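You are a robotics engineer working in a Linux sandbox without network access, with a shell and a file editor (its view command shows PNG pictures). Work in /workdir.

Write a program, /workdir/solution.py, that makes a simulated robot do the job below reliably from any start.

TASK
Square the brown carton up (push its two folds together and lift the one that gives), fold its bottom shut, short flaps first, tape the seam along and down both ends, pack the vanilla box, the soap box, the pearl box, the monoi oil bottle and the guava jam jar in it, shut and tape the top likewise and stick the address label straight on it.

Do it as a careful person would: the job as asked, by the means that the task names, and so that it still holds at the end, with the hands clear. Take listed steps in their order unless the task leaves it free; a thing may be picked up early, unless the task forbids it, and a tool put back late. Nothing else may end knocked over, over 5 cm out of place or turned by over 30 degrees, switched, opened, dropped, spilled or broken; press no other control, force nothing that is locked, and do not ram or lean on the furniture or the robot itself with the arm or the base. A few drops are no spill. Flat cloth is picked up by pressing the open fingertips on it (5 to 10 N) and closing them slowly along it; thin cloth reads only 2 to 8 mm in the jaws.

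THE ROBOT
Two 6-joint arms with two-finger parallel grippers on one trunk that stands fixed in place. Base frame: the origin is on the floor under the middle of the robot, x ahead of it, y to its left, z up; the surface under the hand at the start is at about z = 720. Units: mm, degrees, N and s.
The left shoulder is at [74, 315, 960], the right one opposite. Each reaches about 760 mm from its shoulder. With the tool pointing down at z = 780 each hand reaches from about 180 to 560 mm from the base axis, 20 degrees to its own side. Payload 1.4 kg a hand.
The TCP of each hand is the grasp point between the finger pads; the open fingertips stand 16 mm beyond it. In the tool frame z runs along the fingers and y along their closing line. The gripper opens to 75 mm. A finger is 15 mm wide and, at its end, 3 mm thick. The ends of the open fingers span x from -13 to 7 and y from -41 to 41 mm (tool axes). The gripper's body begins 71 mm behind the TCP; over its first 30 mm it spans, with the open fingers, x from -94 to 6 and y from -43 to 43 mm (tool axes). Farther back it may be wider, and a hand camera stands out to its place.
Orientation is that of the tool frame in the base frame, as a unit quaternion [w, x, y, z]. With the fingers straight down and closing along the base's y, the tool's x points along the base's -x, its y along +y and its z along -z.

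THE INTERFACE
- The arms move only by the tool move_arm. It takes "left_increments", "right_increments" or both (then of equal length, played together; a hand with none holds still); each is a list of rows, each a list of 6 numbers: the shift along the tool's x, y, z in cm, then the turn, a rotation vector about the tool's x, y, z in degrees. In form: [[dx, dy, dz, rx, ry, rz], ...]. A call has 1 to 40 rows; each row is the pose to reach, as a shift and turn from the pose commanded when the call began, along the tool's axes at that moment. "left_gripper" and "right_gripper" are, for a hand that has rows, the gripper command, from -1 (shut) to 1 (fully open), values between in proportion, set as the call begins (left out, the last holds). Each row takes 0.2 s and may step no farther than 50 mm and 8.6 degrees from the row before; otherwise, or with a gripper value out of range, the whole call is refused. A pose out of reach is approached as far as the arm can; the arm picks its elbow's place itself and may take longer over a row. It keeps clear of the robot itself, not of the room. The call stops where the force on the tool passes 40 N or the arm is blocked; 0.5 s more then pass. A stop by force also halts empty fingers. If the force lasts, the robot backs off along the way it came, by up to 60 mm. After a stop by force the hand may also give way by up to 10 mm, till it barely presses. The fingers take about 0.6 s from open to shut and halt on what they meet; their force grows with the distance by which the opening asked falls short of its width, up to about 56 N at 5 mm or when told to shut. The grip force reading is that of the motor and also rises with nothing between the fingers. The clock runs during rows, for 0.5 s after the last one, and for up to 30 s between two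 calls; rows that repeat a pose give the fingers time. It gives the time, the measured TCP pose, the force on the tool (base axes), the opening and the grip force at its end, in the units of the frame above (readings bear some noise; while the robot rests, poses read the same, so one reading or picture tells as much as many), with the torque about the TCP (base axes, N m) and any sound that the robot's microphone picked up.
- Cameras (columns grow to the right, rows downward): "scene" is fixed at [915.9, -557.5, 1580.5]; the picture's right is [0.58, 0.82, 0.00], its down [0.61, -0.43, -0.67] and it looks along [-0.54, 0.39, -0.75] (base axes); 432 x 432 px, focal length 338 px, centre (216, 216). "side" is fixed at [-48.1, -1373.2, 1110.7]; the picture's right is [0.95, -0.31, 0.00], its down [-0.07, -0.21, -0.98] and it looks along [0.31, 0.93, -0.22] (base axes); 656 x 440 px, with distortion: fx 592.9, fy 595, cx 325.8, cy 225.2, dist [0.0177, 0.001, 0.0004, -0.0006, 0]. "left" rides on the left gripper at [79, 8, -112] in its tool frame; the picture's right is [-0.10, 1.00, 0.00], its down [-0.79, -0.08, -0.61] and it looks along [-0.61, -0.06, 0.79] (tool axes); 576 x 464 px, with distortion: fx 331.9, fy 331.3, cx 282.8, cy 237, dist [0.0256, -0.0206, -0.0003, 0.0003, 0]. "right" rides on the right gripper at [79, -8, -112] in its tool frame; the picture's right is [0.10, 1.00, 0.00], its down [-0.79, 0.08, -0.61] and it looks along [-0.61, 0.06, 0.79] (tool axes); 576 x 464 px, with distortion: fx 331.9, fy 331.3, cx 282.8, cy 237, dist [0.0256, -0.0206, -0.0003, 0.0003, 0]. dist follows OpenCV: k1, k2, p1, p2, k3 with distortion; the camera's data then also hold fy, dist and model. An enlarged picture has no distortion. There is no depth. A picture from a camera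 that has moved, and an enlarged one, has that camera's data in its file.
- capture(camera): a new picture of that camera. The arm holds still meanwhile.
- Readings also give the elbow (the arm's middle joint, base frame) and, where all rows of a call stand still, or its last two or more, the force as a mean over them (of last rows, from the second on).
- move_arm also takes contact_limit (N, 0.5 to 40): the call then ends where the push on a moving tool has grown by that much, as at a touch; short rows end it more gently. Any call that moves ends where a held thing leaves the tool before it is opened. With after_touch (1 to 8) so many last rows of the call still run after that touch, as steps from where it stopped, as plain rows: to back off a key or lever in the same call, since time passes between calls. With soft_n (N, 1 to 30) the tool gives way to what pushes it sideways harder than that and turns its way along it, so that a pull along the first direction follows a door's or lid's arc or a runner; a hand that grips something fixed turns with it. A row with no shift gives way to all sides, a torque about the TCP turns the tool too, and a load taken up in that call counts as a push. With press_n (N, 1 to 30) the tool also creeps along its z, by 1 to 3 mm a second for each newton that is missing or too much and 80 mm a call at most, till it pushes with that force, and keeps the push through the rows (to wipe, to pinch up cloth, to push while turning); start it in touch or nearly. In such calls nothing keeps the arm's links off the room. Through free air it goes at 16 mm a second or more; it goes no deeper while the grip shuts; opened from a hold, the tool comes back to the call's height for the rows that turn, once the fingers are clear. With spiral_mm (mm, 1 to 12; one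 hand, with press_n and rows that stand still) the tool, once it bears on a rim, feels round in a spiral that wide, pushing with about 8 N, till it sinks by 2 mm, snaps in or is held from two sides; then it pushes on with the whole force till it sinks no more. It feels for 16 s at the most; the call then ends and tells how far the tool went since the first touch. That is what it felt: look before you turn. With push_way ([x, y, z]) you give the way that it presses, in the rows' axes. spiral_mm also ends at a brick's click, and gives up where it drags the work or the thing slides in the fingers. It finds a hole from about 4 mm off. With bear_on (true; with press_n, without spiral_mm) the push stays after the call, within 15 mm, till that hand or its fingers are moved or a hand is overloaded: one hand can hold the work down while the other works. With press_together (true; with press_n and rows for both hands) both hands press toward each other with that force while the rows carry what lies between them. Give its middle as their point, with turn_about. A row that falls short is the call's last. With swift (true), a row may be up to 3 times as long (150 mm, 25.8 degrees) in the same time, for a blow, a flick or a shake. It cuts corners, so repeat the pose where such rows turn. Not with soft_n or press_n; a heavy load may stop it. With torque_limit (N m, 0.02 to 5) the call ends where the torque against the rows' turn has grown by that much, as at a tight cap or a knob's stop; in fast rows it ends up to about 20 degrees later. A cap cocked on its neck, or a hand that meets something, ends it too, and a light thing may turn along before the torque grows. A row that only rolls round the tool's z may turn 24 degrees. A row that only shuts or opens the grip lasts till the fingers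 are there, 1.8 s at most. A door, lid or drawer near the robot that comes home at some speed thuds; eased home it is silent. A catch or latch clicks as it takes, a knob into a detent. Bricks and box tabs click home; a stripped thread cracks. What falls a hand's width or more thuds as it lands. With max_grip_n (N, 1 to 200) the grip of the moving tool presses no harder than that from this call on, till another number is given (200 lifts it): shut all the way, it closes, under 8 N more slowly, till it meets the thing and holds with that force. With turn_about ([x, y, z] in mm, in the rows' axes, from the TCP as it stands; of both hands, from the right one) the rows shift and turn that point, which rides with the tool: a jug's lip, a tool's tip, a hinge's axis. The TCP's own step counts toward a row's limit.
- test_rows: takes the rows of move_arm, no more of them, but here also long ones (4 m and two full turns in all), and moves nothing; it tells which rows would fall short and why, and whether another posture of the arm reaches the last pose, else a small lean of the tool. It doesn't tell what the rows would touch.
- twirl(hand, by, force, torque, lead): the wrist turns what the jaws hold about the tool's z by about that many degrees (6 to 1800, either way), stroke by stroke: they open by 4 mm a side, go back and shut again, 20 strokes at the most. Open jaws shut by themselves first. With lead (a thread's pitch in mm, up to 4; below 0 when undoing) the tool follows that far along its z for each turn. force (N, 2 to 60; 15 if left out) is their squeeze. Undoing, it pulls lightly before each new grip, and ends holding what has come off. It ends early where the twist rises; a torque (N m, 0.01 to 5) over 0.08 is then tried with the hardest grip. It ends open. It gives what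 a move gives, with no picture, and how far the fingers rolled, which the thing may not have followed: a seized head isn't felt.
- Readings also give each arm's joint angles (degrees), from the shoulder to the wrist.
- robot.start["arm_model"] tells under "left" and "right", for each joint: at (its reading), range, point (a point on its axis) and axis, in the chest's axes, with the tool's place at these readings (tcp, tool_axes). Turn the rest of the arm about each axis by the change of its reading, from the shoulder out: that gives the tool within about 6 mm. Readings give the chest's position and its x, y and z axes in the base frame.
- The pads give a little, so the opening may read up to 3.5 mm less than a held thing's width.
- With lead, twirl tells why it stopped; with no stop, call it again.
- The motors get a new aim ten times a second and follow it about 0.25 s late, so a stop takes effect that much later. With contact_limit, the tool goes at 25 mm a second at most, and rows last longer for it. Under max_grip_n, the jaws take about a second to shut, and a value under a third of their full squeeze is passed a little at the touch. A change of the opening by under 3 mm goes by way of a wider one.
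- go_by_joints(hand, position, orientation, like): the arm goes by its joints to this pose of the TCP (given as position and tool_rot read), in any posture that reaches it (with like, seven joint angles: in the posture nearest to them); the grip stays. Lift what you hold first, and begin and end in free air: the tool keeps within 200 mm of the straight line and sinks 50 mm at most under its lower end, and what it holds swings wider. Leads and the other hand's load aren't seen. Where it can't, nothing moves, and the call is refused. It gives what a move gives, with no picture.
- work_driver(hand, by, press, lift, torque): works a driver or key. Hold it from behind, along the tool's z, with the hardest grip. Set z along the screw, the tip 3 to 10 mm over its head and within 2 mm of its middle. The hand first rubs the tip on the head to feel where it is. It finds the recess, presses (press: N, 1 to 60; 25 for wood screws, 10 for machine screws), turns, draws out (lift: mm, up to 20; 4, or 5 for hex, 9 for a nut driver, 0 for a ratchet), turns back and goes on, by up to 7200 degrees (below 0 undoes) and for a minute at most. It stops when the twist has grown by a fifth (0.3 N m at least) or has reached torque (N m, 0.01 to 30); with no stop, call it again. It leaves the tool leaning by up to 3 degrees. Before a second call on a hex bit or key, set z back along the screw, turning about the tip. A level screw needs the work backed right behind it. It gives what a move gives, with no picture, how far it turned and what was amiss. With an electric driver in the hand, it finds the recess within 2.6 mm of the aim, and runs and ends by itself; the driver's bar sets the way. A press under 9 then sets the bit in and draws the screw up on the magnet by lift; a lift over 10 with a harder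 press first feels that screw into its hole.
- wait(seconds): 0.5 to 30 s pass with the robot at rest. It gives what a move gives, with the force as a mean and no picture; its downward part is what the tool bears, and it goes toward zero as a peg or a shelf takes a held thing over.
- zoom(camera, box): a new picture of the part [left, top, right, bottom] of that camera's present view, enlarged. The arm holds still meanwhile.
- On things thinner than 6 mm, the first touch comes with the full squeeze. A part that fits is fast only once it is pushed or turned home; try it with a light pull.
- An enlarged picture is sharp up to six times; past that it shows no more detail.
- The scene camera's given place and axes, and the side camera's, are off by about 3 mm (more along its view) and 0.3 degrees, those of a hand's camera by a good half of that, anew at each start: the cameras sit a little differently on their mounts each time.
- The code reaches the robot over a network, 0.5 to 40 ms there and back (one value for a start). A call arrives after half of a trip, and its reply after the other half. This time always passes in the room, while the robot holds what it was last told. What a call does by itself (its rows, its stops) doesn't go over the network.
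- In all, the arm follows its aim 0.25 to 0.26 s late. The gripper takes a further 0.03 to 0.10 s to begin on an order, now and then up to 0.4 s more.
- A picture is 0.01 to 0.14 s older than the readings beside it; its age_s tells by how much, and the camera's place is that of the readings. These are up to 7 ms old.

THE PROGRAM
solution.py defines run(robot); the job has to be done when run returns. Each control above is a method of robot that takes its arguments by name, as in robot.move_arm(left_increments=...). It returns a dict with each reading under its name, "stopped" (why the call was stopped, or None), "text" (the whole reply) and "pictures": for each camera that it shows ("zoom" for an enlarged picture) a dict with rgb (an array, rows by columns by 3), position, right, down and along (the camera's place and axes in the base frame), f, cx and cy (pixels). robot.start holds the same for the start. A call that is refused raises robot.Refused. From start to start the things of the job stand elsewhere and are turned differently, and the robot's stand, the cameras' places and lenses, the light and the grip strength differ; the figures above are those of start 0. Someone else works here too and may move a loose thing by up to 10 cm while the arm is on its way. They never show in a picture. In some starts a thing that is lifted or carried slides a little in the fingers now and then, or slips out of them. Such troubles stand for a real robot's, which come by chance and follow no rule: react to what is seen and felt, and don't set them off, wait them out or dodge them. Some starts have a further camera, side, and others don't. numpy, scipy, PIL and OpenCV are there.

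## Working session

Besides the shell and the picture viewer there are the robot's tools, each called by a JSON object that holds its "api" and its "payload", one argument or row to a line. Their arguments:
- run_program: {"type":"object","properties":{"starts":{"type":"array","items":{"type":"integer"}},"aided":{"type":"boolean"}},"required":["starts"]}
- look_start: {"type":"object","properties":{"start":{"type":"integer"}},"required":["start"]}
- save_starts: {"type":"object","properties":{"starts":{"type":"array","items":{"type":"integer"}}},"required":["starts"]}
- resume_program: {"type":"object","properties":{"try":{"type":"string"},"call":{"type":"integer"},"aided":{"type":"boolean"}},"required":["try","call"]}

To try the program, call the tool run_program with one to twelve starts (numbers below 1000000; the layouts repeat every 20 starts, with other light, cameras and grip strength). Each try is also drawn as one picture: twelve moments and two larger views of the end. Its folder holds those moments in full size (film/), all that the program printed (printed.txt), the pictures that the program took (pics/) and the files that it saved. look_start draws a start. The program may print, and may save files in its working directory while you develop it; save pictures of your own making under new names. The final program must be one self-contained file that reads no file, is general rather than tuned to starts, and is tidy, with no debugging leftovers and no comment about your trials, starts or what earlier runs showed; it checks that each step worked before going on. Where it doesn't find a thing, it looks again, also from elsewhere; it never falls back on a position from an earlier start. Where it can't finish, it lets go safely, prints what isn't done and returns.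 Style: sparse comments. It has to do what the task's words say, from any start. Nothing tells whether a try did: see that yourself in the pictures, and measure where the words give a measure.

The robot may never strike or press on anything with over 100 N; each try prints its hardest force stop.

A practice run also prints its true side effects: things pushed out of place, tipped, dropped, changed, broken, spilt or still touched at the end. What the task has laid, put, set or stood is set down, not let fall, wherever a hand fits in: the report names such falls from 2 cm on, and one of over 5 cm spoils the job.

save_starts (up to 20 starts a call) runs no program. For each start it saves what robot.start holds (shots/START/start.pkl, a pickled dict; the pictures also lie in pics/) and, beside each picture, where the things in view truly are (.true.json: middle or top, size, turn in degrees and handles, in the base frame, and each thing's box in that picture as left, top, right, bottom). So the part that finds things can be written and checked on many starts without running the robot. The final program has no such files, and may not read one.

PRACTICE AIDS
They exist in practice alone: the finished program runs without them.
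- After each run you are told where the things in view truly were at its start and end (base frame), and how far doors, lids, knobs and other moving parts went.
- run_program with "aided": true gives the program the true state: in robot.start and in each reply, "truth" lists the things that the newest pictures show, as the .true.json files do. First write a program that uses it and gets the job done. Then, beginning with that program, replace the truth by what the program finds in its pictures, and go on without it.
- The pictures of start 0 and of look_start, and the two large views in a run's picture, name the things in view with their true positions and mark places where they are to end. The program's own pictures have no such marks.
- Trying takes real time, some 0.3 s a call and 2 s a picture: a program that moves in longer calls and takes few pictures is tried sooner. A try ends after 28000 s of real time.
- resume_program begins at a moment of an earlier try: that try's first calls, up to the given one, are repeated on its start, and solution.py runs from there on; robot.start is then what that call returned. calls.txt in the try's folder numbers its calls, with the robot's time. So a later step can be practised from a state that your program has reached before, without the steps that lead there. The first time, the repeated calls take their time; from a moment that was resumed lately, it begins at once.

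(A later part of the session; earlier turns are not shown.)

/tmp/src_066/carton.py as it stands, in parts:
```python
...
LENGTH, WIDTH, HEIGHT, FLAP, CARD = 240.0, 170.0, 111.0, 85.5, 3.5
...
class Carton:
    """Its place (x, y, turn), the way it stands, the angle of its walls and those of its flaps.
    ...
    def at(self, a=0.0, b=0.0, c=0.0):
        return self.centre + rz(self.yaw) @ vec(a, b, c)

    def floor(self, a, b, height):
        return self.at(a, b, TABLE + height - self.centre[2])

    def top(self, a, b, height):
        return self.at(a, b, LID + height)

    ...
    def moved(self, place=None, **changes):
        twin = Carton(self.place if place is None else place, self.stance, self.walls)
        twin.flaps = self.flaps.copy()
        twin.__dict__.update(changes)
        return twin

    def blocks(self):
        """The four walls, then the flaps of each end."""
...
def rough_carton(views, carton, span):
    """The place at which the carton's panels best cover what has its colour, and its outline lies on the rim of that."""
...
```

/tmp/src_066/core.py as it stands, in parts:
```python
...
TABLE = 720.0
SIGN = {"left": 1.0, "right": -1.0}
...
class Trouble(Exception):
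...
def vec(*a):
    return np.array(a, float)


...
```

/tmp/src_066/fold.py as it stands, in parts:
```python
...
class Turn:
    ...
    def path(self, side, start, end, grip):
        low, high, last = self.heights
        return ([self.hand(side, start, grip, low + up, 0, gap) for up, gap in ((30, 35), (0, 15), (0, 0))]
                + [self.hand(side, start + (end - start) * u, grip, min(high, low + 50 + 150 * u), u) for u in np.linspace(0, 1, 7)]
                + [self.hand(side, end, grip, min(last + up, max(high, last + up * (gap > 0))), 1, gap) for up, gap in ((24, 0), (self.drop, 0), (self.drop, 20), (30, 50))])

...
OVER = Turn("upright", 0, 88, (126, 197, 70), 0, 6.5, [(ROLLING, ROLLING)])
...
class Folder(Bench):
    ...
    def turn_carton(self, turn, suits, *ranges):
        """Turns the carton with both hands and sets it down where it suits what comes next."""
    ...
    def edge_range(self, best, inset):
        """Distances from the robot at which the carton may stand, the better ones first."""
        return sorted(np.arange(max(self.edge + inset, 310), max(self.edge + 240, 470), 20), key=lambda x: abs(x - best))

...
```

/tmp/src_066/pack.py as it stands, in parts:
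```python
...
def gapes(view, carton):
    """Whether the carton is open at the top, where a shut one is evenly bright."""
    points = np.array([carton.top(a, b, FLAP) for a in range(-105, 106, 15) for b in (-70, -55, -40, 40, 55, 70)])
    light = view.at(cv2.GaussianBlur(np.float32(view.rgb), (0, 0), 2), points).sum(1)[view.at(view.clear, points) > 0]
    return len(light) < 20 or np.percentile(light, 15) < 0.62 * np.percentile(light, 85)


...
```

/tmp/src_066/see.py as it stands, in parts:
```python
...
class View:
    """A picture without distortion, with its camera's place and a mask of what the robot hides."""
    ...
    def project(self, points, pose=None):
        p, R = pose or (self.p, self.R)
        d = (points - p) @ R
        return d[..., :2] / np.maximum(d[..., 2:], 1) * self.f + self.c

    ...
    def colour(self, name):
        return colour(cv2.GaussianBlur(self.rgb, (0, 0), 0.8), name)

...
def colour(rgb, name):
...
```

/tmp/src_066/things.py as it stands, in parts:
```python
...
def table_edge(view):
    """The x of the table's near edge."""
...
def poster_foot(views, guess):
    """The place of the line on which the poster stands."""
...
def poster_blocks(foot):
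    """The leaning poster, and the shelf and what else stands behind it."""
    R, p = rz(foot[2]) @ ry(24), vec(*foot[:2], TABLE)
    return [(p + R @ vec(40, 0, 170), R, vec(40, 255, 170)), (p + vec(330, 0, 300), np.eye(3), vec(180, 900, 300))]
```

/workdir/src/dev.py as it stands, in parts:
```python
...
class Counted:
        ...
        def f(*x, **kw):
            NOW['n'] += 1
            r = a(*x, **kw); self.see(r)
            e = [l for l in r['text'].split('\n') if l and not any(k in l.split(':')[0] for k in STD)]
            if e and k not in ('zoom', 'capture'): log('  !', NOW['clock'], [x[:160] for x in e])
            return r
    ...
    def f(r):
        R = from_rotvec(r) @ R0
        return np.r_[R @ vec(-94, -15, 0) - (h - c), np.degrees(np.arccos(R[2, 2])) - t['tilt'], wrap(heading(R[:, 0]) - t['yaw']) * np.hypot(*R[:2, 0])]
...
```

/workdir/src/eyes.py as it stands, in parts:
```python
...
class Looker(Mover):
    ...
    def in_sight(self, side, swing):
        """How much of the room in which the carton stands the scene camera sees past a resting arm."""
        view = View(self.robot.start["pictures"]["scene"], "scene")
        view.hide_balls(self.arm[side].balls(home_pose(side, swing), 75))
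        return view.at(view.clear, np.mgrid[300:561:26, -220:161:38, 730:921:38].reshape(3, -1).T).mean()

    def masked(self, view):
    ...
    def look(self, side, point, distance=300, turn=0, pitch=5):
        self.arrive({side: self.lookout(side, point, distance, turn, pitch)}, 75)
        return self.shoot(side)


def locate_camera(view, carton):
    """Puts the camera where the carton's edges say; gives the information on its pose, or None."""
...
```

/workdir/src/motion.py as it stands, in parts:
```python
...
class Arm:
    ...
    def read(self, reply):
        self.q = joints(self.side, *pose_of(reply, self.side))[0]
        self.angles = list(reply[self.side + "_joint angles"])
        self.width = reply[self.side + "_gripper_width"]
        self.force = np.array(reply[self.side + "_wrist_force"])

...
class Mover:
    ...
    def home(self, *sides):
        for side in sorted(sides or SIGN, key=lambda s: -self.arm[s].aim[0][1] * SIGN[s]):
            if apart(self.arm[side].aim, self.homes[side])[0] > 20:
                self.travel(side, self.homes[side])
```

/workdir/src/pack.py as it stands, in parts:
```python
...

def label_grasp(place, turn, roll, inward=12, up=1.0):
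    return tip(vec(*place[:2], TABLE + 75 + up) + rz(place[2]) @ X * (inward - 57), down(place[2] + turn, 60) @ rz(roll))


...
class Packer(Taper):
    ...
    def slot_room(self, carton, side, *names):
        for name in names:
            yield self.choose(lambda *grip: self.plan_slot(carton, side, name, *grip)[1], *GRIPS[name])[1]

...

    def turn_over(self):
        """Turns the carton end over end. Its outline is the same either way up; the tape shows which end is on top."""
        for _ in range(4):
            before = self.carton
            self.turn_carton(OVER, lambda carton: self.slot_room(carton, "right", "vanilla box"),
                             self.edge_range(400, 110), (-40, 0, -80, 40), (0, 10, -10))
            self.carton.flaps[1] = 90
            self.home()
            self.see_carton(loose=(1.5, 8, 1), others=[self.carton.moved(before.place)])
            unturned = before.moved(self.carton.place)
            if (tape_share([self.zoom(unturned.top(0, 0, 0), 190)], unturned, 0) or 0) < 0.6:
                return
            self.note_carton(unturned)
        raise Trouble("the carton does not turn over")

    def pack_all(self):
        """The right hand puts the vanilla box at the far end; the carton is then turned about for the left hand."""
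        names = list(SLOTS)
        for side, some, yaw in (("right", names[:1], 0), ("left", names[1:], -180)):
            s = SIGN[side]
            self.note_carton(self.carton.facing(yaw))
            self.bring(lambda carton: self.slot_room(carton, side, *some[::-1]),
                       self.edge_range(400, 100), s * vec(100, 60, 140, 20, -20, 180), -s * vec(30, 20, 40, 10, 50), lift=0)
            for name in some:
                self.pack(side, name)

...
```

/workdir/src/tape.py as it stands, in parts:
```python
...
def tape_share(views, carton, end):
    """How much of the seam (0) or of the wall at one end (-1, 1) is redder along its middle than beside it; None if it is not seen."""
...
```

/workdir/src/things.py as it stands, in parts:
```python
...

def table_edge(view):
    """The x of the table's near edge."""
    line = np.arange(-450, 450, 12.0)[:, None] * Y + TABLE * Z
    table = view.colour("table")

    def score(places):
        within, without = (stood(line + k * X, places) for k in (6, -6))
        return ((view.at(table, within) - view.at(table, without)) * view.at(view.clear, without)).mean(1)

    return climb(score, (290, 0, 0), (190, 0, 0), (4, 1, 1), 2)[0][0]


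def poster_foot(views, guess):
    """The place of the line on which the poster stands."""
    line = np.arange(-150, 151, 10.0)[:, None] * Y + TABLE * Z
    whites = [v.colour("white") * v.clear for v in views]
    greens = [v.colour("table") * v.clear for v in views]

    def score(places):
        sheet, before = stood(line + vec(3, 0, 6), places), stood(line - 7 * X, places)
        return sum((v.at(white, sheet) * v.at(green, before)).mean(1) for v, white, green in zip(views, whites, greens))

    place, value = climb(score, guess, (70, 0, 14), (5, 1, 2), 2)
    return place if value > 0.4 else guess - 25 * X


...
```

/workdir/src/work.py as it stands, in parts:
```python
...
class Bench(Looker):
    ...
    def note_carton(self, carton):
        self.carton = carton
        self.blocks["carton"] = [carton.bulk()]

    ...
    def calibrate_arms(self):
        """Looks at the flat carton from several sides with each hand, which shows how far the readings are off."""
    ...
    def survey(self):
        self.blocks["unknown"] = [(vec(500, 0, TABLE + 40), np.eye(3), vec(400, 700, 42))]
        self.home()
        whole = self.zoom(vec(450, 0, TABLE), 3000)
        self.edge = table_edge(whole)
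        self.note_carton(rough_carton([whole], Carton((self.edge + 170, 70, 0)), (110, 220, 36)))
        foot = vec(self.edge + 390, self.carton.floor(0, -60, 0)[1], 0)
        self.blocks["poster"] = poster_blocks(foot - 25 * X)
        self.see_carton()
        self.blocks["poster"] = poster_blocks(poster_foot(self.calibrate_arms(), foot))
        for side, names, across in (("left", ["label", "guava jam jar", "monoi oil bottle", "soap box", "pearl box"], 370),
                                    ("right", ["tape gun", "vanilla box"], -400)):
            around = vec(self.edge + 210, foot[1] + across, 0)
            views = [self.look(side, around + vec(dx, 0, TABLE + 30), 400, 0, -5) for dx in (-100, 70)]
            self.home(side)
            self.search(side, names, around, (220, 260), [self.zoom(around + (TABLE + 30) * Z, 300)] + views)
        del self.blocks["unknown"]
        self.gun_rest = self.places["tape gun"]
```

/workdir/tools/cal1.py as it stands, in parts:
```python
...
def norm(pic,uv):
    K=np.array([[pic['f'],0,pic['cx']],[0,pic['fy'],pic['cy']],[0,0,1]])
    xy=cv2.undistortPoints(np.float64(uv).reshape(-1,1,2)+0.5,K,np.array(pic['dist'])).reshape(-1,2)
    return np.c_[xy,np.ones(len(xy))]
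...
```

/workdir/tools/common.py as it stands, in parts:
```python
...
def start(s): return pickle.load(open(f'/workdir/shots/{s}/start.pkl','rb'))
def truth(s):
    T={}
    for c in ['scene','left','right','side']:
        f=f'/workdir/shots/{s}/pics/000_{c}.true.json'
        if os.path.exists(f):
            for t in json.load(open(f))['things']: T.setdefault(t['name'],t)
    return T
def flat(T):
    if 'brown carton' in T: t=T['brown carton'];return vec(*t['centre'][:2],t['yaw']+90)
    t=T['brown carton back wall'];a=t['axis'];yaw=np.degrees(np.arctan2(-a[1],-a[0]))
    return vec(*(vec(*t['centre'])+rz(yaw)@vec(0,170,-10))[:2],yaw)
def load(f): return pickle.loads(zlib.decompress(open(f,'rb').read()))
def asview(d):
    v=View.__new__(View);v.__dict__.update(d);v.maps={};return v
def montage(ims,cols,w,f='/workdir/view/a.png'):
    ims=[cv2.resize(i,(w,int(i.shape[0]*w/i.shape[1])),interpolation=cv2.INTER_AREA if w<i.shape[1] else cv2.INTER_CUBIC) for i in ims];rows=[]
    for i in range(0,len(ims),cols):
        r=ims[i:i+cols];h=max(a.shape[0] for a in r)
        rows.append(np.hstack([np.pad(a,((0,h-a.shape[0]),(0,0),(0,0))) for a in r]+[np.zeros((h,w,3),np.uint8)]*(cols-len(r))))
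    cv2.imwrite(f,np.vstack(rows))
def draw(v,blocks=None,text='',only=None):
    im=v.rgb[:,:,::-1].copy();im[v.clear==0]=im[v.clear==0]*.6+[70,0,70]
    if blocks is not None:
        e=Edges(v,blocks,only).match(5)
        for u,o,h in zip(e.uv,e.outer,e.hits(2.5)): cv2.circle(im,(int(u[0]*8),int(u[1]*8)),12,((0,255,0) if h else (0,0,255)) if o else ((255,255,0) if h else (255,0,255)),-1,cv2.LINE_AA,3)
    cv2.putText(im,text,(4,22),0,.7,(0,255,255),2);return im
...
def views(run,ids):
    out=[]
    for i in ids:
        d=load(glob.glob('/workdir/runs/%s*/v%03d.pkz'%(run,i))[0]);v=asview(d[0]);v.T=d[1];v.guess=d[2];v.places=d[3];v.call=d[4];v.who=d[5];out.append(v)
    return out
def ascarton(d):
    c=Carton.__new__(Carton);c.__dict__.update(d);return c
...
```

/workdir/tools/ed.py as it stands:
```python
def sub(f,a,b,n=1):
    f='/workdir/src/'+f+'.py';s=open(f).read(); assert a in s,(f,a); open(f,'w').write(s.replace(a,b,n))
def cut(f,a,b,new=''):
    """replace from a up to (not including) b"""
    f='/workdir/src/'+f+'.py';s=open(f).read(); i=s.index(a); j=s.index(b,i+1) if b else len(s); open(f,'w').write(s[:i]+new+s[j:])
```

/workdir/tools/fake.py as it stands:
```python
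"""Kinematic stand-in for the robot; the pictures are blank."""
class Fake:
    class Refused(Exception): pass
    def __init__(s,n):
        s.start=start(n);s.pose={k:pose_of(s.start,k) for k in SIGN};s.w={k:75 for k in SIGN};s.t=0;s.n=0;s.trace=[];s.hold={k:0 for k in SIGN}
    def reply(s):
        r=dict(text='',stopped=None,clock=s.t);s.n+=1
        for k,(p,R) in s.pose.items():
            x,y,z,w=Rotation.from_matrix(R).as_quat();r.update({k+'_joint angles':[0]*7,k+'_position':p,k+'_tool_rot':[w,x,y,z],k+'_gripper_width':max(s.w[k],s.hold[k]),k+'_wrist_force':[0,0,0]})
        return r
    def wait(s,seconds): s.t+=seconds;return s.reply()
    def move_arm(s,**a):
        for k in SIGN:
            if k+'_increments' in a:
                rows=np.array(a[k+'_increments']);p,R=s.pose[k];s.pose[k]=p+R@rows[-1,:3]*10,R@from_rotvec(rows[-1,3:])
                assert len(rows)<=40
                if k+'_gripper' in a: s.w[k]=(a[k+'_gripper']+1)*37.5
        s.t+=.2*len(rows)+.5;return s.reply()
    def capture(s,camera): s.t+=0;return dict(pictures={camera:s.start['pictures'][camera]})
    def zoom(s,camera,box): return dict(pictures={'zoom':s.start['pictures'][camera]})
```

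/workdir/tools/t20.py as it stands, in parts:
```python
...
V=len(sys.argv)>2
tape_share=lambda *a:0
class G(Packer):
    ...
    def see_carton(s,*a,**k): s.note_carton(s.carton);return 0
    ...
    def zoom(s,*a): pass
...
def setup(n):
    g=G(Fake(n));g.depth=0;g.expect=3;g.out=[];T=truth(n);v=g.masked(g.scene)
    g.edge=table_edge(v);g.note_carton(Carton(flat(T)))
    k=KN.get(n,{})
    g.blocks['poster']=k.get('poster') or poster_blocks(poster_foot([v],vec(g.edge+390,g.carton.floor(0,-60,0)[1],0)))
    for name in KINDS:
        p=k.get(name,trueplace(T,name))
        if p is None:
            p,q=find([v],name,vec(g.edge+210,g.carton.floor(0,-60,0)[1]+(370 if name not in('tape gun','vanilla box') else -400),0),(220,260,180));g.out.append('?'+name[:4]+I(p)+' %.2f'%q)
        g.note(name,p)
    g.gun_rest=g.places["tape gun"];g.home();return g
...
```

View /workdir/view/a.png

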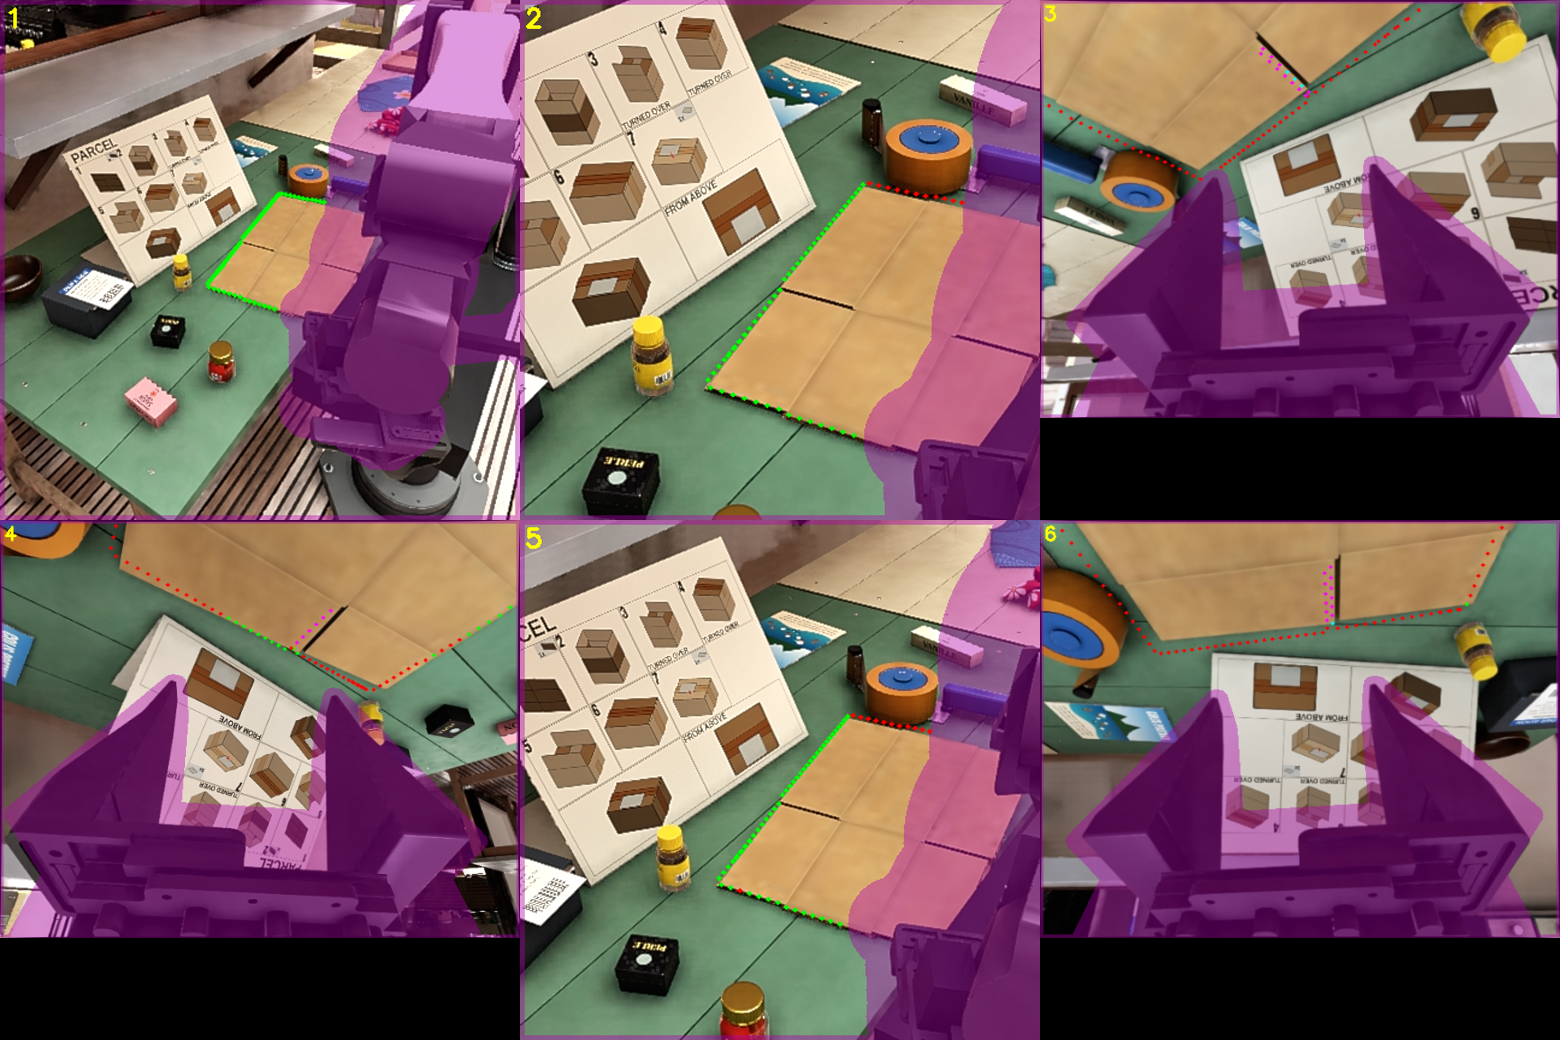

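```bash
cd /workdir && ls shots | tr '\n' ' '; cat > /tmp/a.py <<'EOF'
exec(open('tools/common.py').read())
ims=[]
for run in ['068_start43','068_start47','068_start41','068_start44','068_start51']:
    V=views(run,sorted(int(f[-7:-4]) for f in glob.glob('/workdir/runs/%s/v*.pkz'%run)))
    for v in [v for v in V if v.who.endswith('turn_over')][:2]:
        c=ascarton(v.guess).moved(stance='legs');s=tape_share([v],c,0)
        im=draw(v,None,'%s %s'%(run[-2:],s))
        for u in v.project(np.array([c.top(a,b,0) for a in range(-108,109,9) for b in (-9,9,-42,42)])): cv2.circle(im,(int(u[0]),int(u[1])),1,(255,0,0),-1)
        ims.append(im)
montage(ims,4,390)
EOF
python3 /tmp/a.py
```

```text
0 1 10 11 12 13 14 15 16 17 18 19 2 3 4 5 6 7 8 9 
```

View /workdir/view/a.png

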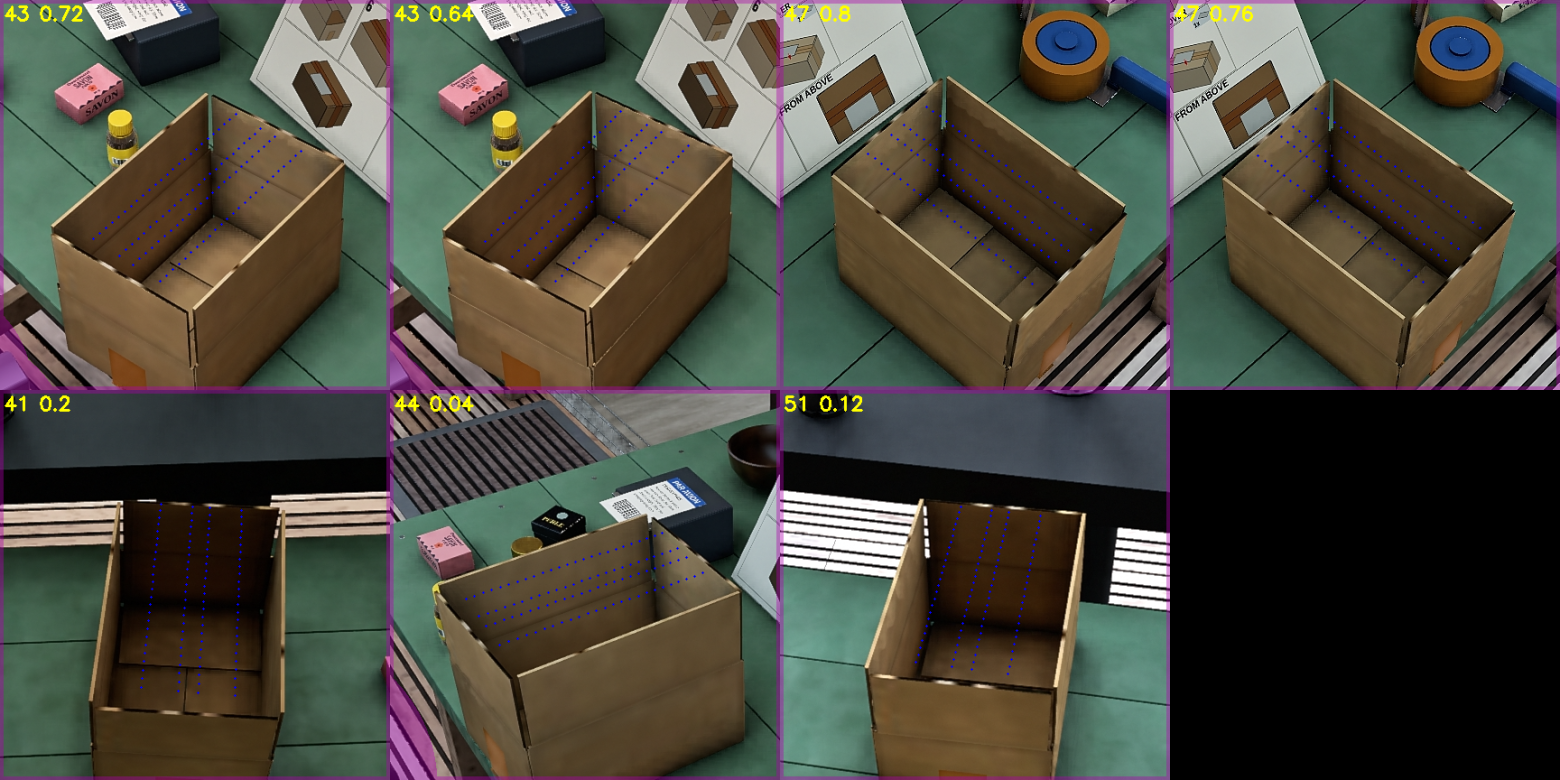

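```bash
cd /workdir && cat > /tmp/a.py <<'EOF'
exec(open('tools/common.py').read())
def feats(v,c):
    P=np.array([c.top(a,b,0) for a in range(-105,106,15) for b in (-70,-55,-40,40,55,70)])
    img=cv2.GaussianBlur(np.float32(v.rgb),(0,0),2);ok=v.at(v.clear,P)>0
    L=v.at(img,P).sum(1)[ok]
    if len(L)<20: return None
    return '%.2f/%.2f'%(np.percentile(L,10)/np.percentile(L,90),tape_share([v],c,0) or 0)
A=[];B=[]
for d in sorted(glob.glob('/workdir/runs/06[0-8]_*')+glob.glob('/workdir/runs/05*')):
    run=os.path.basename(d)
    for f in sorted(glob.glob(d+'/v*.pkz')):
        x=load(f)
        if x[0]['name']!='scene' or not x[2] or len(x)<6: continue
        who=x[5];c=ascarton(x[2]);v=asview(x[0]);t=x[1].get('brown carton')
        if t is None or abs(c.walls-90)>10: continue
        if who.endswith('taped') and c.stance=='legs': A.append(run[:3]+run[-2:]+':'+str(feats(v,c)))
        if who.endswith('turn_over') and t['centre'][2]<790: B.append(run[:3]+run[-2:]+':'+str(feats(v,c.moved(stance='legs'))))
print('legs',*A);print('upright',*B)
EOF
time python3 /tmp/a.py
```

```text
legs 054t0:0.88/0.84 056t0:0.89/0.84 057t0:0.87/0.84 059t0:0.86/0.92 059t4:0.90/1.00 059t4:0.89/1.00 06322:0.88/1.00 06324:0.89/1.00 06324:0.89/1.00 06329:0.84/1.00 06421:0.90/1.00 06424:0.89/1.00 06427:0.88/1.00 06429:0.83/1.00 06431:0.87/0.80 06841:0.88/0.80 06841:0.88/0.84 06843:0.88/0.00 06844:0.90/1.00 06847:0.88/1.00 06851:0.88/1.00
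upright 057t0:0.19/0.36 059t0:0.27/0.41 06322:0.19/0.33 06329:0.26/0.25 06421:None 06427:None 06429:0.25/0.25 06431:0.12/0.12 06724:None 06841:0.12/0.20 06843:0.52/0.72 06843:0.48/0.64 06843:0.51/0.72 06843:0.51/0.72 06844:0.56/0.04 06847:0.50/0.80 06847:0.51/0.76 06847:0.53/0.80 06847:0.52/0.80 06851:0.17/0.12
real	0m37.165s
user	0m28.193s
sys	0m2.536s
```

{"api": "save_starts", "payload": {
  "starts": [60,61,62,63,64,65,66,67,68,69,70,71,72,73,74,75,76,77,78,79]
}}

```text
shots/60: start.pkl, pics/000_scene.true.json, pics/000_right.true.json, pics/000_left.true.json, pics/000_side.true.json
shots/61: start.pkl, pics/000_scene.true.json, pics/000_right.true.json, pics/000_left.true.json, pics/000_side.true.json
shots/62: start.pkl, pics/000_scene.true.json, pics/000_right.true.json, pics/000_left.true.json, pics/000_side.true.json
shots/63: start.pkl, pics/000_scene.true.json, pics/000_right.true.json, pics/000_left.true.json, pics/000_side.true.json
shots/64: start.pkl, pics/000_scene.true.json, pics/000_right.true.json, pics/000_left.true.json, pics/000_side.true.json
shots/65: start.pkl, pics/000_scene.true.json, pics/000_right.true.json, pics/000_left.true.json, pics/000_side.true.json
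shots/66: start.pkl, pics/000_scene.true.json, pics/000_right.true.json, pics/000_left.true.json, pics/000_side.true.json
shots/67: start.pkl, pics/000_scene.true.json, pics/000_right.true.json, pics/000_left.true.json, pics/000_side.true.json
shots/68: start.pkl, pics/000_scene.true.json, pics/000_right.true.json, pics/000_left.true.json, pics/000_side.true.json
shots/69: start.pkl, pics/000_scene.true.json, pics/000_right.true.json, pics/000_left.true.json, pics/000_side.true.json
shots/70: start.pkl, pics/000_scene.true.json, pics/000_right.true.json, pics/000_left.true.json, pics/000_side.true.json
shots/71: start.pkl, pics/000_scene.true.json, pics/000_right.true.json, pics/000_left.true.json, pics/000_side.true.json
shots/72: start.pkl, pics/000_scene.true.json, pics/000_right.true.json, pics/000_left.true.json, pics/000_side.true.json
shots/73: start.pkl, pics/000_scene.true.json, pics/000_right.true.json, pics/000_left.true.json, pics/000_side.true.json
shots/74: start.pkl, pics/000_scene.true.json, pics/000_right.true.json, pics/000_left.true.json, pics/000_side.true.json
shots/75: start.pkl, pics/000_scene.true.json, pics/000_right.true.json, pics/000_left.true.json, pics/000_side.true.json
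shots/76: start.pkl, pics/000_scene.true.json, pics/000_right.true.json, pics/000_left.true.json, pics/000_side.true.json
shots/77: start.pkl, pics/000_scene.true.json, pics/000_right.true.json, pics/000_left.true.json, pics/000_side.true.json
shots/78: start.pkl, pics/000_scene.true.json, pics/000_right.true.json, pics/000_left.true.json, pics/000_side.true.json
shots/79: start.pkl, pics/000_scene.true.json, pics/000_right.true.json, pics/000_left.true.json, pics/000_side.true.json
```

```bash
cd /workdir && cat > /tmp/e.py <<'EOF'
exec(open('tools/ed.py').read())
sub('pack','def label_grasp','''def gapes(view, carton):
    """Whether the carton is open at the top, where a shut one is evenly bright; None if that is hidden."""
    points = np.array([carton.floor(a, b, HEIGHT + FLAP) for a in range(-105, 106, 15) for b in (-70, -55, -40, 40, 55, 70)])
    light = view.at(cv2.GaussianBlur(np.float32(view.rgb), (0, 0), 2), points).sum(1)[view.at(view.clear, points) > 0]
    return np.percentile(light, 10) < 0.7 * np.percentile(light, 90) if len(light) > 45 else None


def label_grasp''')
cut('pack','    def turn_over(self)','    def pack_all','''    def turn_over(self):
        for _ in range(4):
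            before = self.carton
            self.turn_carton(OVER, lambda carton: self.slot_room(carton, "right", "vanilla box"),
                             self.edge_range(400, 110), (-40, 0, -80, 40), (0, 10, -10))
            self.carton.flaps[1] = 90
            self.home()
            self.see_carton(loose=(1.5, 8, 1), others=[self.carton.moved(before.place)])
            turned = gapes(self.zoom(self.carton.top(0, 0, 0), 220), self.carton)
            if turned or (turned is None and gapes(self.look("right", self.carton.top(0, 0, FLAP), 300, 0, 22), self.carton)):
                return
            self.note_carton(before.moved(self.carton.place))
        raise Trouble("the carton does not turn over")

''')
cut('things','def table_edge','def poster_foot','''def table_edge(views):
    """The x of the table's near edge, where its colour begins."""
    points = np.moveaxis(np.mgrid[100:480:3, -600:601:15, TABLE:TABLE + 1], 0, -1)[:, :, 0]
    gain = sum(v.at((v.colour("table") - 0.25) * v.clear, points).sum(1) for v in views)
    return points[np.cumsum(gain[::-1])[::-1].argmax(), 0, 0]


''')
EOF
python3 /tmp/e.py; sed -i 's/^tape_share=lambda \*a:0/gapes=lambda *a:True/; s/table_edge(v)/table_edge([v])/' tools/t20.py; cat > /tmp/a.py <<'EOF'
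exec(open('tools/common.py').read());exec(open('tools/fake.py').read())
E=[223,176,224,370,324,218,272,318,368,214,319,210,310,263,222,214,265,278,232,324]
for n in list(range(20))+list(range(60,80)):
    g=Packer(Fake(n));S=g.robot.start['pictures']
    V=[g.masked(View(S[k],k)) for k in ('scene','left','right')]
    e=table_edge(V)
    c=rough_carton(V[:1],Carton((e+170,70,0)),(110,220,36));t=flat(truth(n%20))
    print(n,S['scene']['position'],'edge',*['%d'%(table_edge(x)-E[n%20]) for x in (V[:1],V[1:2],V[2:],V)],'rough',c.place-t,[round(g.in_sight(s,w),2) for s in SIGN for w in (0,17,35,55)])
EOF
python3 /tmp/a.py 2>&1 | sed 's/np.float64//g'
```

```text
0 [ 915.9 -557.5 1580.5] edge 0 -18 -12 -9 rough [-3. -4.  0.] [(1.0), (1.0), (1.0), (1.0), (1.0), (1.0), (1.0), (1.0)]
1 [ 977.2 -423.  1587.4] edge -1 -10 -76 -1 rough [ 2. -5.  0.] [(1.0), (1.0), (1.0), (1.0), (1.0), (1.0), (1.0), (1.0)]
2 [ 863.6  439.5 1745.1] edge 2 2 -7 2 rough [-1.   2.  -0.5] [(1.0), (1.0), (1.0), (1.0), (1.0), (1.0), (1.0), (1.0)]
3 [ 239.6  536.3 1738.2] edge 0 -45 -30 -30 rough [-2. -5.  0.] [(1.0), (1.0), (1.0), (1.0), (1.0), (1.0), (1.0), (1.0)]
4 [ 882.7  544.3 1549. ] edge 1 16 -14 -2 rough [5. 4. 0.] [(1.0), (1.0), (1.0), (1.0), (1.0), (1.0), (1.0), (1.0)]
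5 [ 575.7 -800.4 1638.8] edge -1 -118 5 2 rough [ 1.  9. -1.] [(1.0), (1.0), (1.0), (1.0), (1.0), (1.0), (1.0), (1.0)]
6 [ 826.4  623.7 1607.5] edge 2 -1 -19 -1 rough [ 6.  -9.  -0.5] [(1.0), (1.0), (1.0), (1.0), (1.0), (1.0), (1.0), (1.0)]
7 [ 196.7  566.7 1756. ] edge 1 -2 -26 -20 rough [ 1.2 -6.7  1.1] [(1.0), (1.0), (1.0), (1.0), (1.0), (1.0), (1.0), (1.0)]
8 [ 355.1  793.2 1561.4] edge -1 -10 -13 -7 rough [-4. -4.  1.] [(0.99), (1.0), (1.0), (1.0), (1.0), (1.0), (1.0), (1.0)]
9 [ 982.3  190.3 1724. ] edge 0 6 12 3 rough [-3.   0.5 -0.5] [(1.0), (1.0), (1.0), (1.0), (1.0), (1.0), (1.0), (1.0)]
10 [  212.2 -1002.5  1391.1] edge 0 -12 -24 -12 rough [ 2. 11.  0.] [(1.0), (1.0), (1.0), (1.0), (0.45), (0.83), (1.0), (1.0)]
11 [ 864.5 -474.1 1689.4] edge 4 28 -2 1 rough [-5.   2.  -0.5] [(1.0), (1.0), (1.0), (1.0), (1.0), (1.0), (1.0), (1.0)]
12 [1222.     2.  1595.2] edge 0 -15 -9 -6 rough [-10.    2.    0.5] [(1.0), (1.0), (1.0), (1.0), (1.0), (1.0), (1.0), (1.0)]
13 [  32.1 -449.4 1683.5] edge -1 20 -7 -1 rough [-1.5 -8.   1.2] [(1.0), (1.0), (1.0), (1.0), (0.95), (0.99), (1.0), (1.0)]
14 [1073.7  -97.6 1558.9] edge -2 -2 -11 -2 rough [0. 4. 0.] [(1.0), (1.0), (1.0), (1.0), (1.0), (1.0), (1.0), (1.0)]
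15 [ 841.2 -503.6 1597.4] edge 3 15 9 3 rough [-2.   6.  -0.5] [(1.0), (1.0), (1.0), (1.0), (1.0), (1.0), (1.0), (1.0)]
16 [ 989.8 -425.2 1619.3] edge 0 12 -12 0 rough [-2.  2.  0.] [(1.0), (1.0), (1.0), (1.0), (1.0), (1.0), (1.0), (1.0)]
17 [ 743.   717.9 1583. ] edge 2 -16 -37 -19 rough [10.  -4.5  0. ] [(1.0), (1.0), (1.0), (1.0), (1.0), (1.0), (1.0), (1.0)]
18 [ 816.6 -573.9 1620.4] edge 3 -15 -3 -6 rough [  9. -10.   0.] [(1.0), (1.0), (1.0), (1.0), (1.0), (1.0), (1.0), (1.0)]
19 [ 242.6 -646.  1674. ] edge 1 -8 -32 -14 rough [ 5.  -0.5  0.5] [(1.0), (1.0), (1.0), (1.0), (0.97), (1.0), (1.0), (1.0)]
60 [ 981.8 -322.  1652.9] edge 0 -18 -12 -9 rough [0. 2. 0.] [(1.0), (1.0), (1.0), (1.0), (1.0), (1.0), (1.0), (1.0)]
61 [ 566.5 -607.6 1713.7] edge -4 95 -76 -4 rough [5. 1. 0.] [(1.0), (1.0), (1.0), (1.0), (1.0), (1.0), (1.0), (1.0)]
62 [-176.3 1146.2 1651.4] edge -13 -1 -7 -10 rough [ -7.  -13.   -6.5] [(0.47), (0.26), (0.19), (0.81), (1.0), (1.0), (1.0), (1.0)]
63 [ 117.6  437.4 1767.5] edge -3 -42 -15 -18 rough [-2. -2.  0.] [(1.0), (1.0), (1.0), (1.0), (1.0), (1.0), (1.0), (1.0)]
64 [  70.   401.2 1786.4] edge -17 1 -17 -17 rough [-7.  1.  0.] [(1.0), (1.0), (1.0), (1.0), (1.0), (1.0), (1.0), (1.0)]
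65 [1021.9  518.8 1519.1] edge 2 -10 2 -1 rough [-0.5  6.  -1. ] [(1.0), (1.0), (1.0), (1.0), (1.0), (1.0), (1.0), (1.0)]
66 [-830.3 1483.8 2037.7] edge -22 14 -22 -16 rough [  3. -18.   1.] [(0.46), (0.4), (0.27), (0.12), (1.0), (1.0), (1.0), (1.0)]
67 [ 215.5  686.4 1667.6] edge -5 4 -32 -23 rough [-7.8 -6.7  1.1] [(0.94), (1.0), (1.0), (1.0), (1.0), (1.0), (1.0), (1.0)]
68 [ 104.9  688.1 2037.4] edge -1 -7 -25 -7 rough [-7.  2.  1.] [(1.0), (1.0), (1.0), (1.0), (1.0), (1.0), (1.0), (1.0)]
69 [ 725.3  740.9 1586.4] edge 9 12 12 9 rough [-6. -4.  1.] [(1.0), (1.0), (1.0), (1.0), (1.0), (1.0), (1.0), (1.0)]
70 [ 199.4 -866.1 1579.6] edge 3 -12 -27 -12 rough [ 5. 11.  0.] [(1.0), (1.0), (1.0), (1.0), (0.41), (0.94), (1.0), (1.0)]
71 [  19.7   -0.3 1488.5] edge 4 34 10 4 rough [ 1.   2.  -0.5] [(1.0), (1.0), (1.0), (1.0), (1.0), (1.0), (1.0), (1.0)]
72 [  88.7  649.7 1655.4] edge 3 -21 -9 -18 rough [-5.5  5.   0.5] [(0.72), (0.96), (1.0), (1.0), (1.0), (1.0), (1.0), (1.0)]
73 [ 158.5  971.1 1387.6] edge -1 17 -25 -22 rough [-4.5 -5.   1.2] [(0.14), (0.48), (1.0), (1.0), (1.0), (1.0), (1.0), (1.0)]
74 [1033.5  123.3 1613.5] edge -5 -5 -122 -5 rough [-3. -5.  0.] [(1.0), (1.0), (1.0), (1.0), (1.0), (1.0), (1.0), (1.0)]
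75 [-109.7 1193.6 2142.5] edge -3 -6 3 -3 rough [-5.  0.  1.] [(0.53), (0.78), (0.97), (1.0), (1.0), (1.0), (1.0), (1.0)]
76 [ 942.  -379.6 1680.3] edge 15 6 -12 6 rough [10. -1.  0.] [(1.0), (1.0), (1.0), (1.0), (1.0), (1.0), (1.0), (1.0)]
77 [1168.9 -339.7 1570.1] edge -13 -22 -37 -25 rough [-2.  6.  0.] [(1.0), (1.0), (1.0), (1.0), (1.0), (1.0), (1.0), (1.0)]
78 [ 957.3  215.2 1720.2] edge -15 18 0 -15 rough [-6.  2.  0.] [(1.0), (1.0), (1.0), (1.0), (1.0), (1.0), (1.0), (1.0)]
79 [ 299.7 -564.7 1737.5] edge -14 -20 -35 -20 rough [-10.   -2.    0.5] [(1.0), (1.0), (1.0), (1.0), (1.0), (1.0), (1.0), (1.0)]
```

```bash
cd /workdir && cat > /tmp/e.py <<'EOF'
exec(open('tools/ed.py').read())
cut('work','''        self.home()
        whole = self.zoom''','        for side, names, across','''        wholes = [self.masked(self.scene)]
        self.home()
        wholes.insert(0, self.zoom(vec(450, 0, TABLE), 3000))
        self.edge = table_edge(wholes)
        self.note_carton(rough_carton(wholes, Carton((self.edge + 170, 70, 0)), (110, 220, 36)))
        foot = vec(self.edge + 390, self.carton.floor(0, -60, 0)[1], 0)
        self.blocks["poster"] = poster_blocks(foot - 25 * X)
        self.see_carton()
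        views = self.calibrate_arms()
        self.edge = table_edge(wholes + views)
        self.blocks["poster"] = poster_blocks(poster_foot(views, foot))
''')
sub('eyes','np.mgrid[300:561:26,','np.mgrid[230:561:33,')
EOF
python3 /tmp/e.py; cat > /tmp/a.py <<'EOF'
exec(open('tools/common.py').read());exec(open('tools/fake.py').read())
E=[223,176,224,370,324,218,272,318,368,214,319,210,310,263,222,214,265,278,232,324]
for run in ['068_start35','068_start41','068_start43','068_start47','068_start44','068_start51','064_start21','064_start24','064_start27','064_start23']:
    n=int(run[-2:])%20;V=views(run,range(1,18));e=table_edge(V[:1]);t=Carton(flat(truth(n)))
    W=[v for v in V[2:] if 'calibrate' in v.who and locate_camera(v,t) is not None]
    print(run,e-E[n],len(W),table_edge(V[:1]*2+W)-E[n],rough_carton(V[:1],Carton((e+170,70,0)),(110,220,36)).place-t.place)
ims=[]
for n in (62,66,71,73,75,68):
    g=Packer(Fake(n));ims.append(draw(g.masked(g.scene),None,str(n)))
montage(ims,3,500)
EOF
python3 /tmp/a.py
```

```text
Traceback (most recent call last):
  File "/tmp/a.py", line 4, in <module>
    n=int(run[-2:])%20;V=views(run,range(1,18));e=table_edge(V[:1]);t=Carton(flat(truth(n)))
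                         ~~~~~^^^^^^^^^^^^^^^^^
  File "<string>", line 42, in views
IndexError: list index out of range
```

View /workdir/view/a.png

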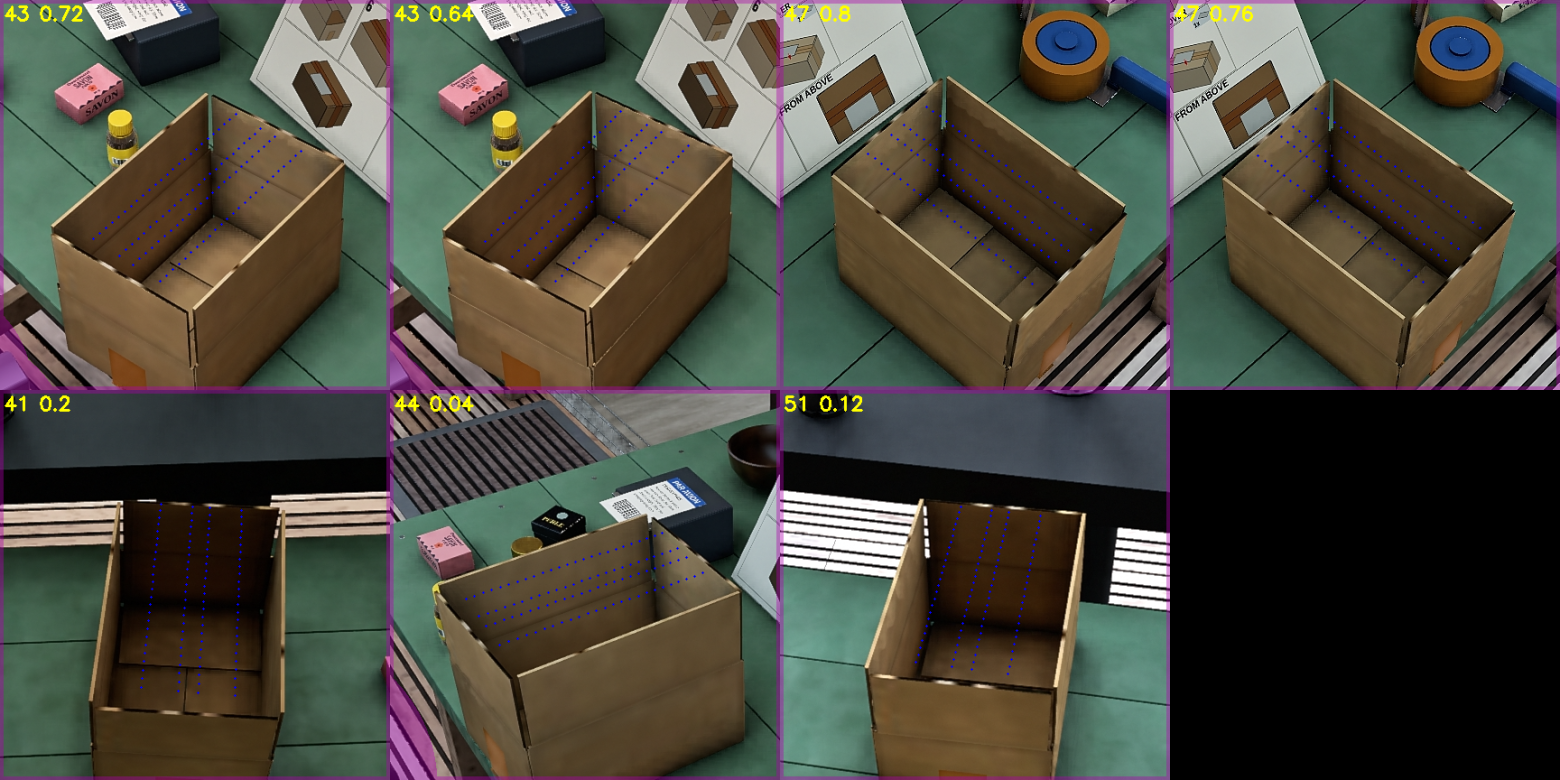

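```bash
cd /workdir && sed -i 's/range(1,18))/range(1,12 if run[-2:]=="35" else 18))/' /tmp/a.py && python3 /tmp/a.py
```

```text
068_start35 0.0 0 0.0 [-5.  0.  1.]
068_start41 14.0 15 -4.0 [11. -2.  0.]
068_start43 -6.0 15 -3.0 [ 4. -2.  0.]
068_start47 1.0 15 1.0 [ 1.2 -6.7  1.1]
068_start44 -8.0 15 -5.0 [0.5 4.  0.8]
068_start51 7.0 15 10.0 [-5.   2.  -0.5]
064_start21 -13.0 15 -4.0 [ 8.  10.  -1.5]
064_start24 -14.0 15 -5.0 [-7.  7.  0.]
064_start27 -17.0 15 -11.0 [-4.8  2.3  1.1]
064_start23 0.0 15 3.0 [-2.   1.   1.5]
```

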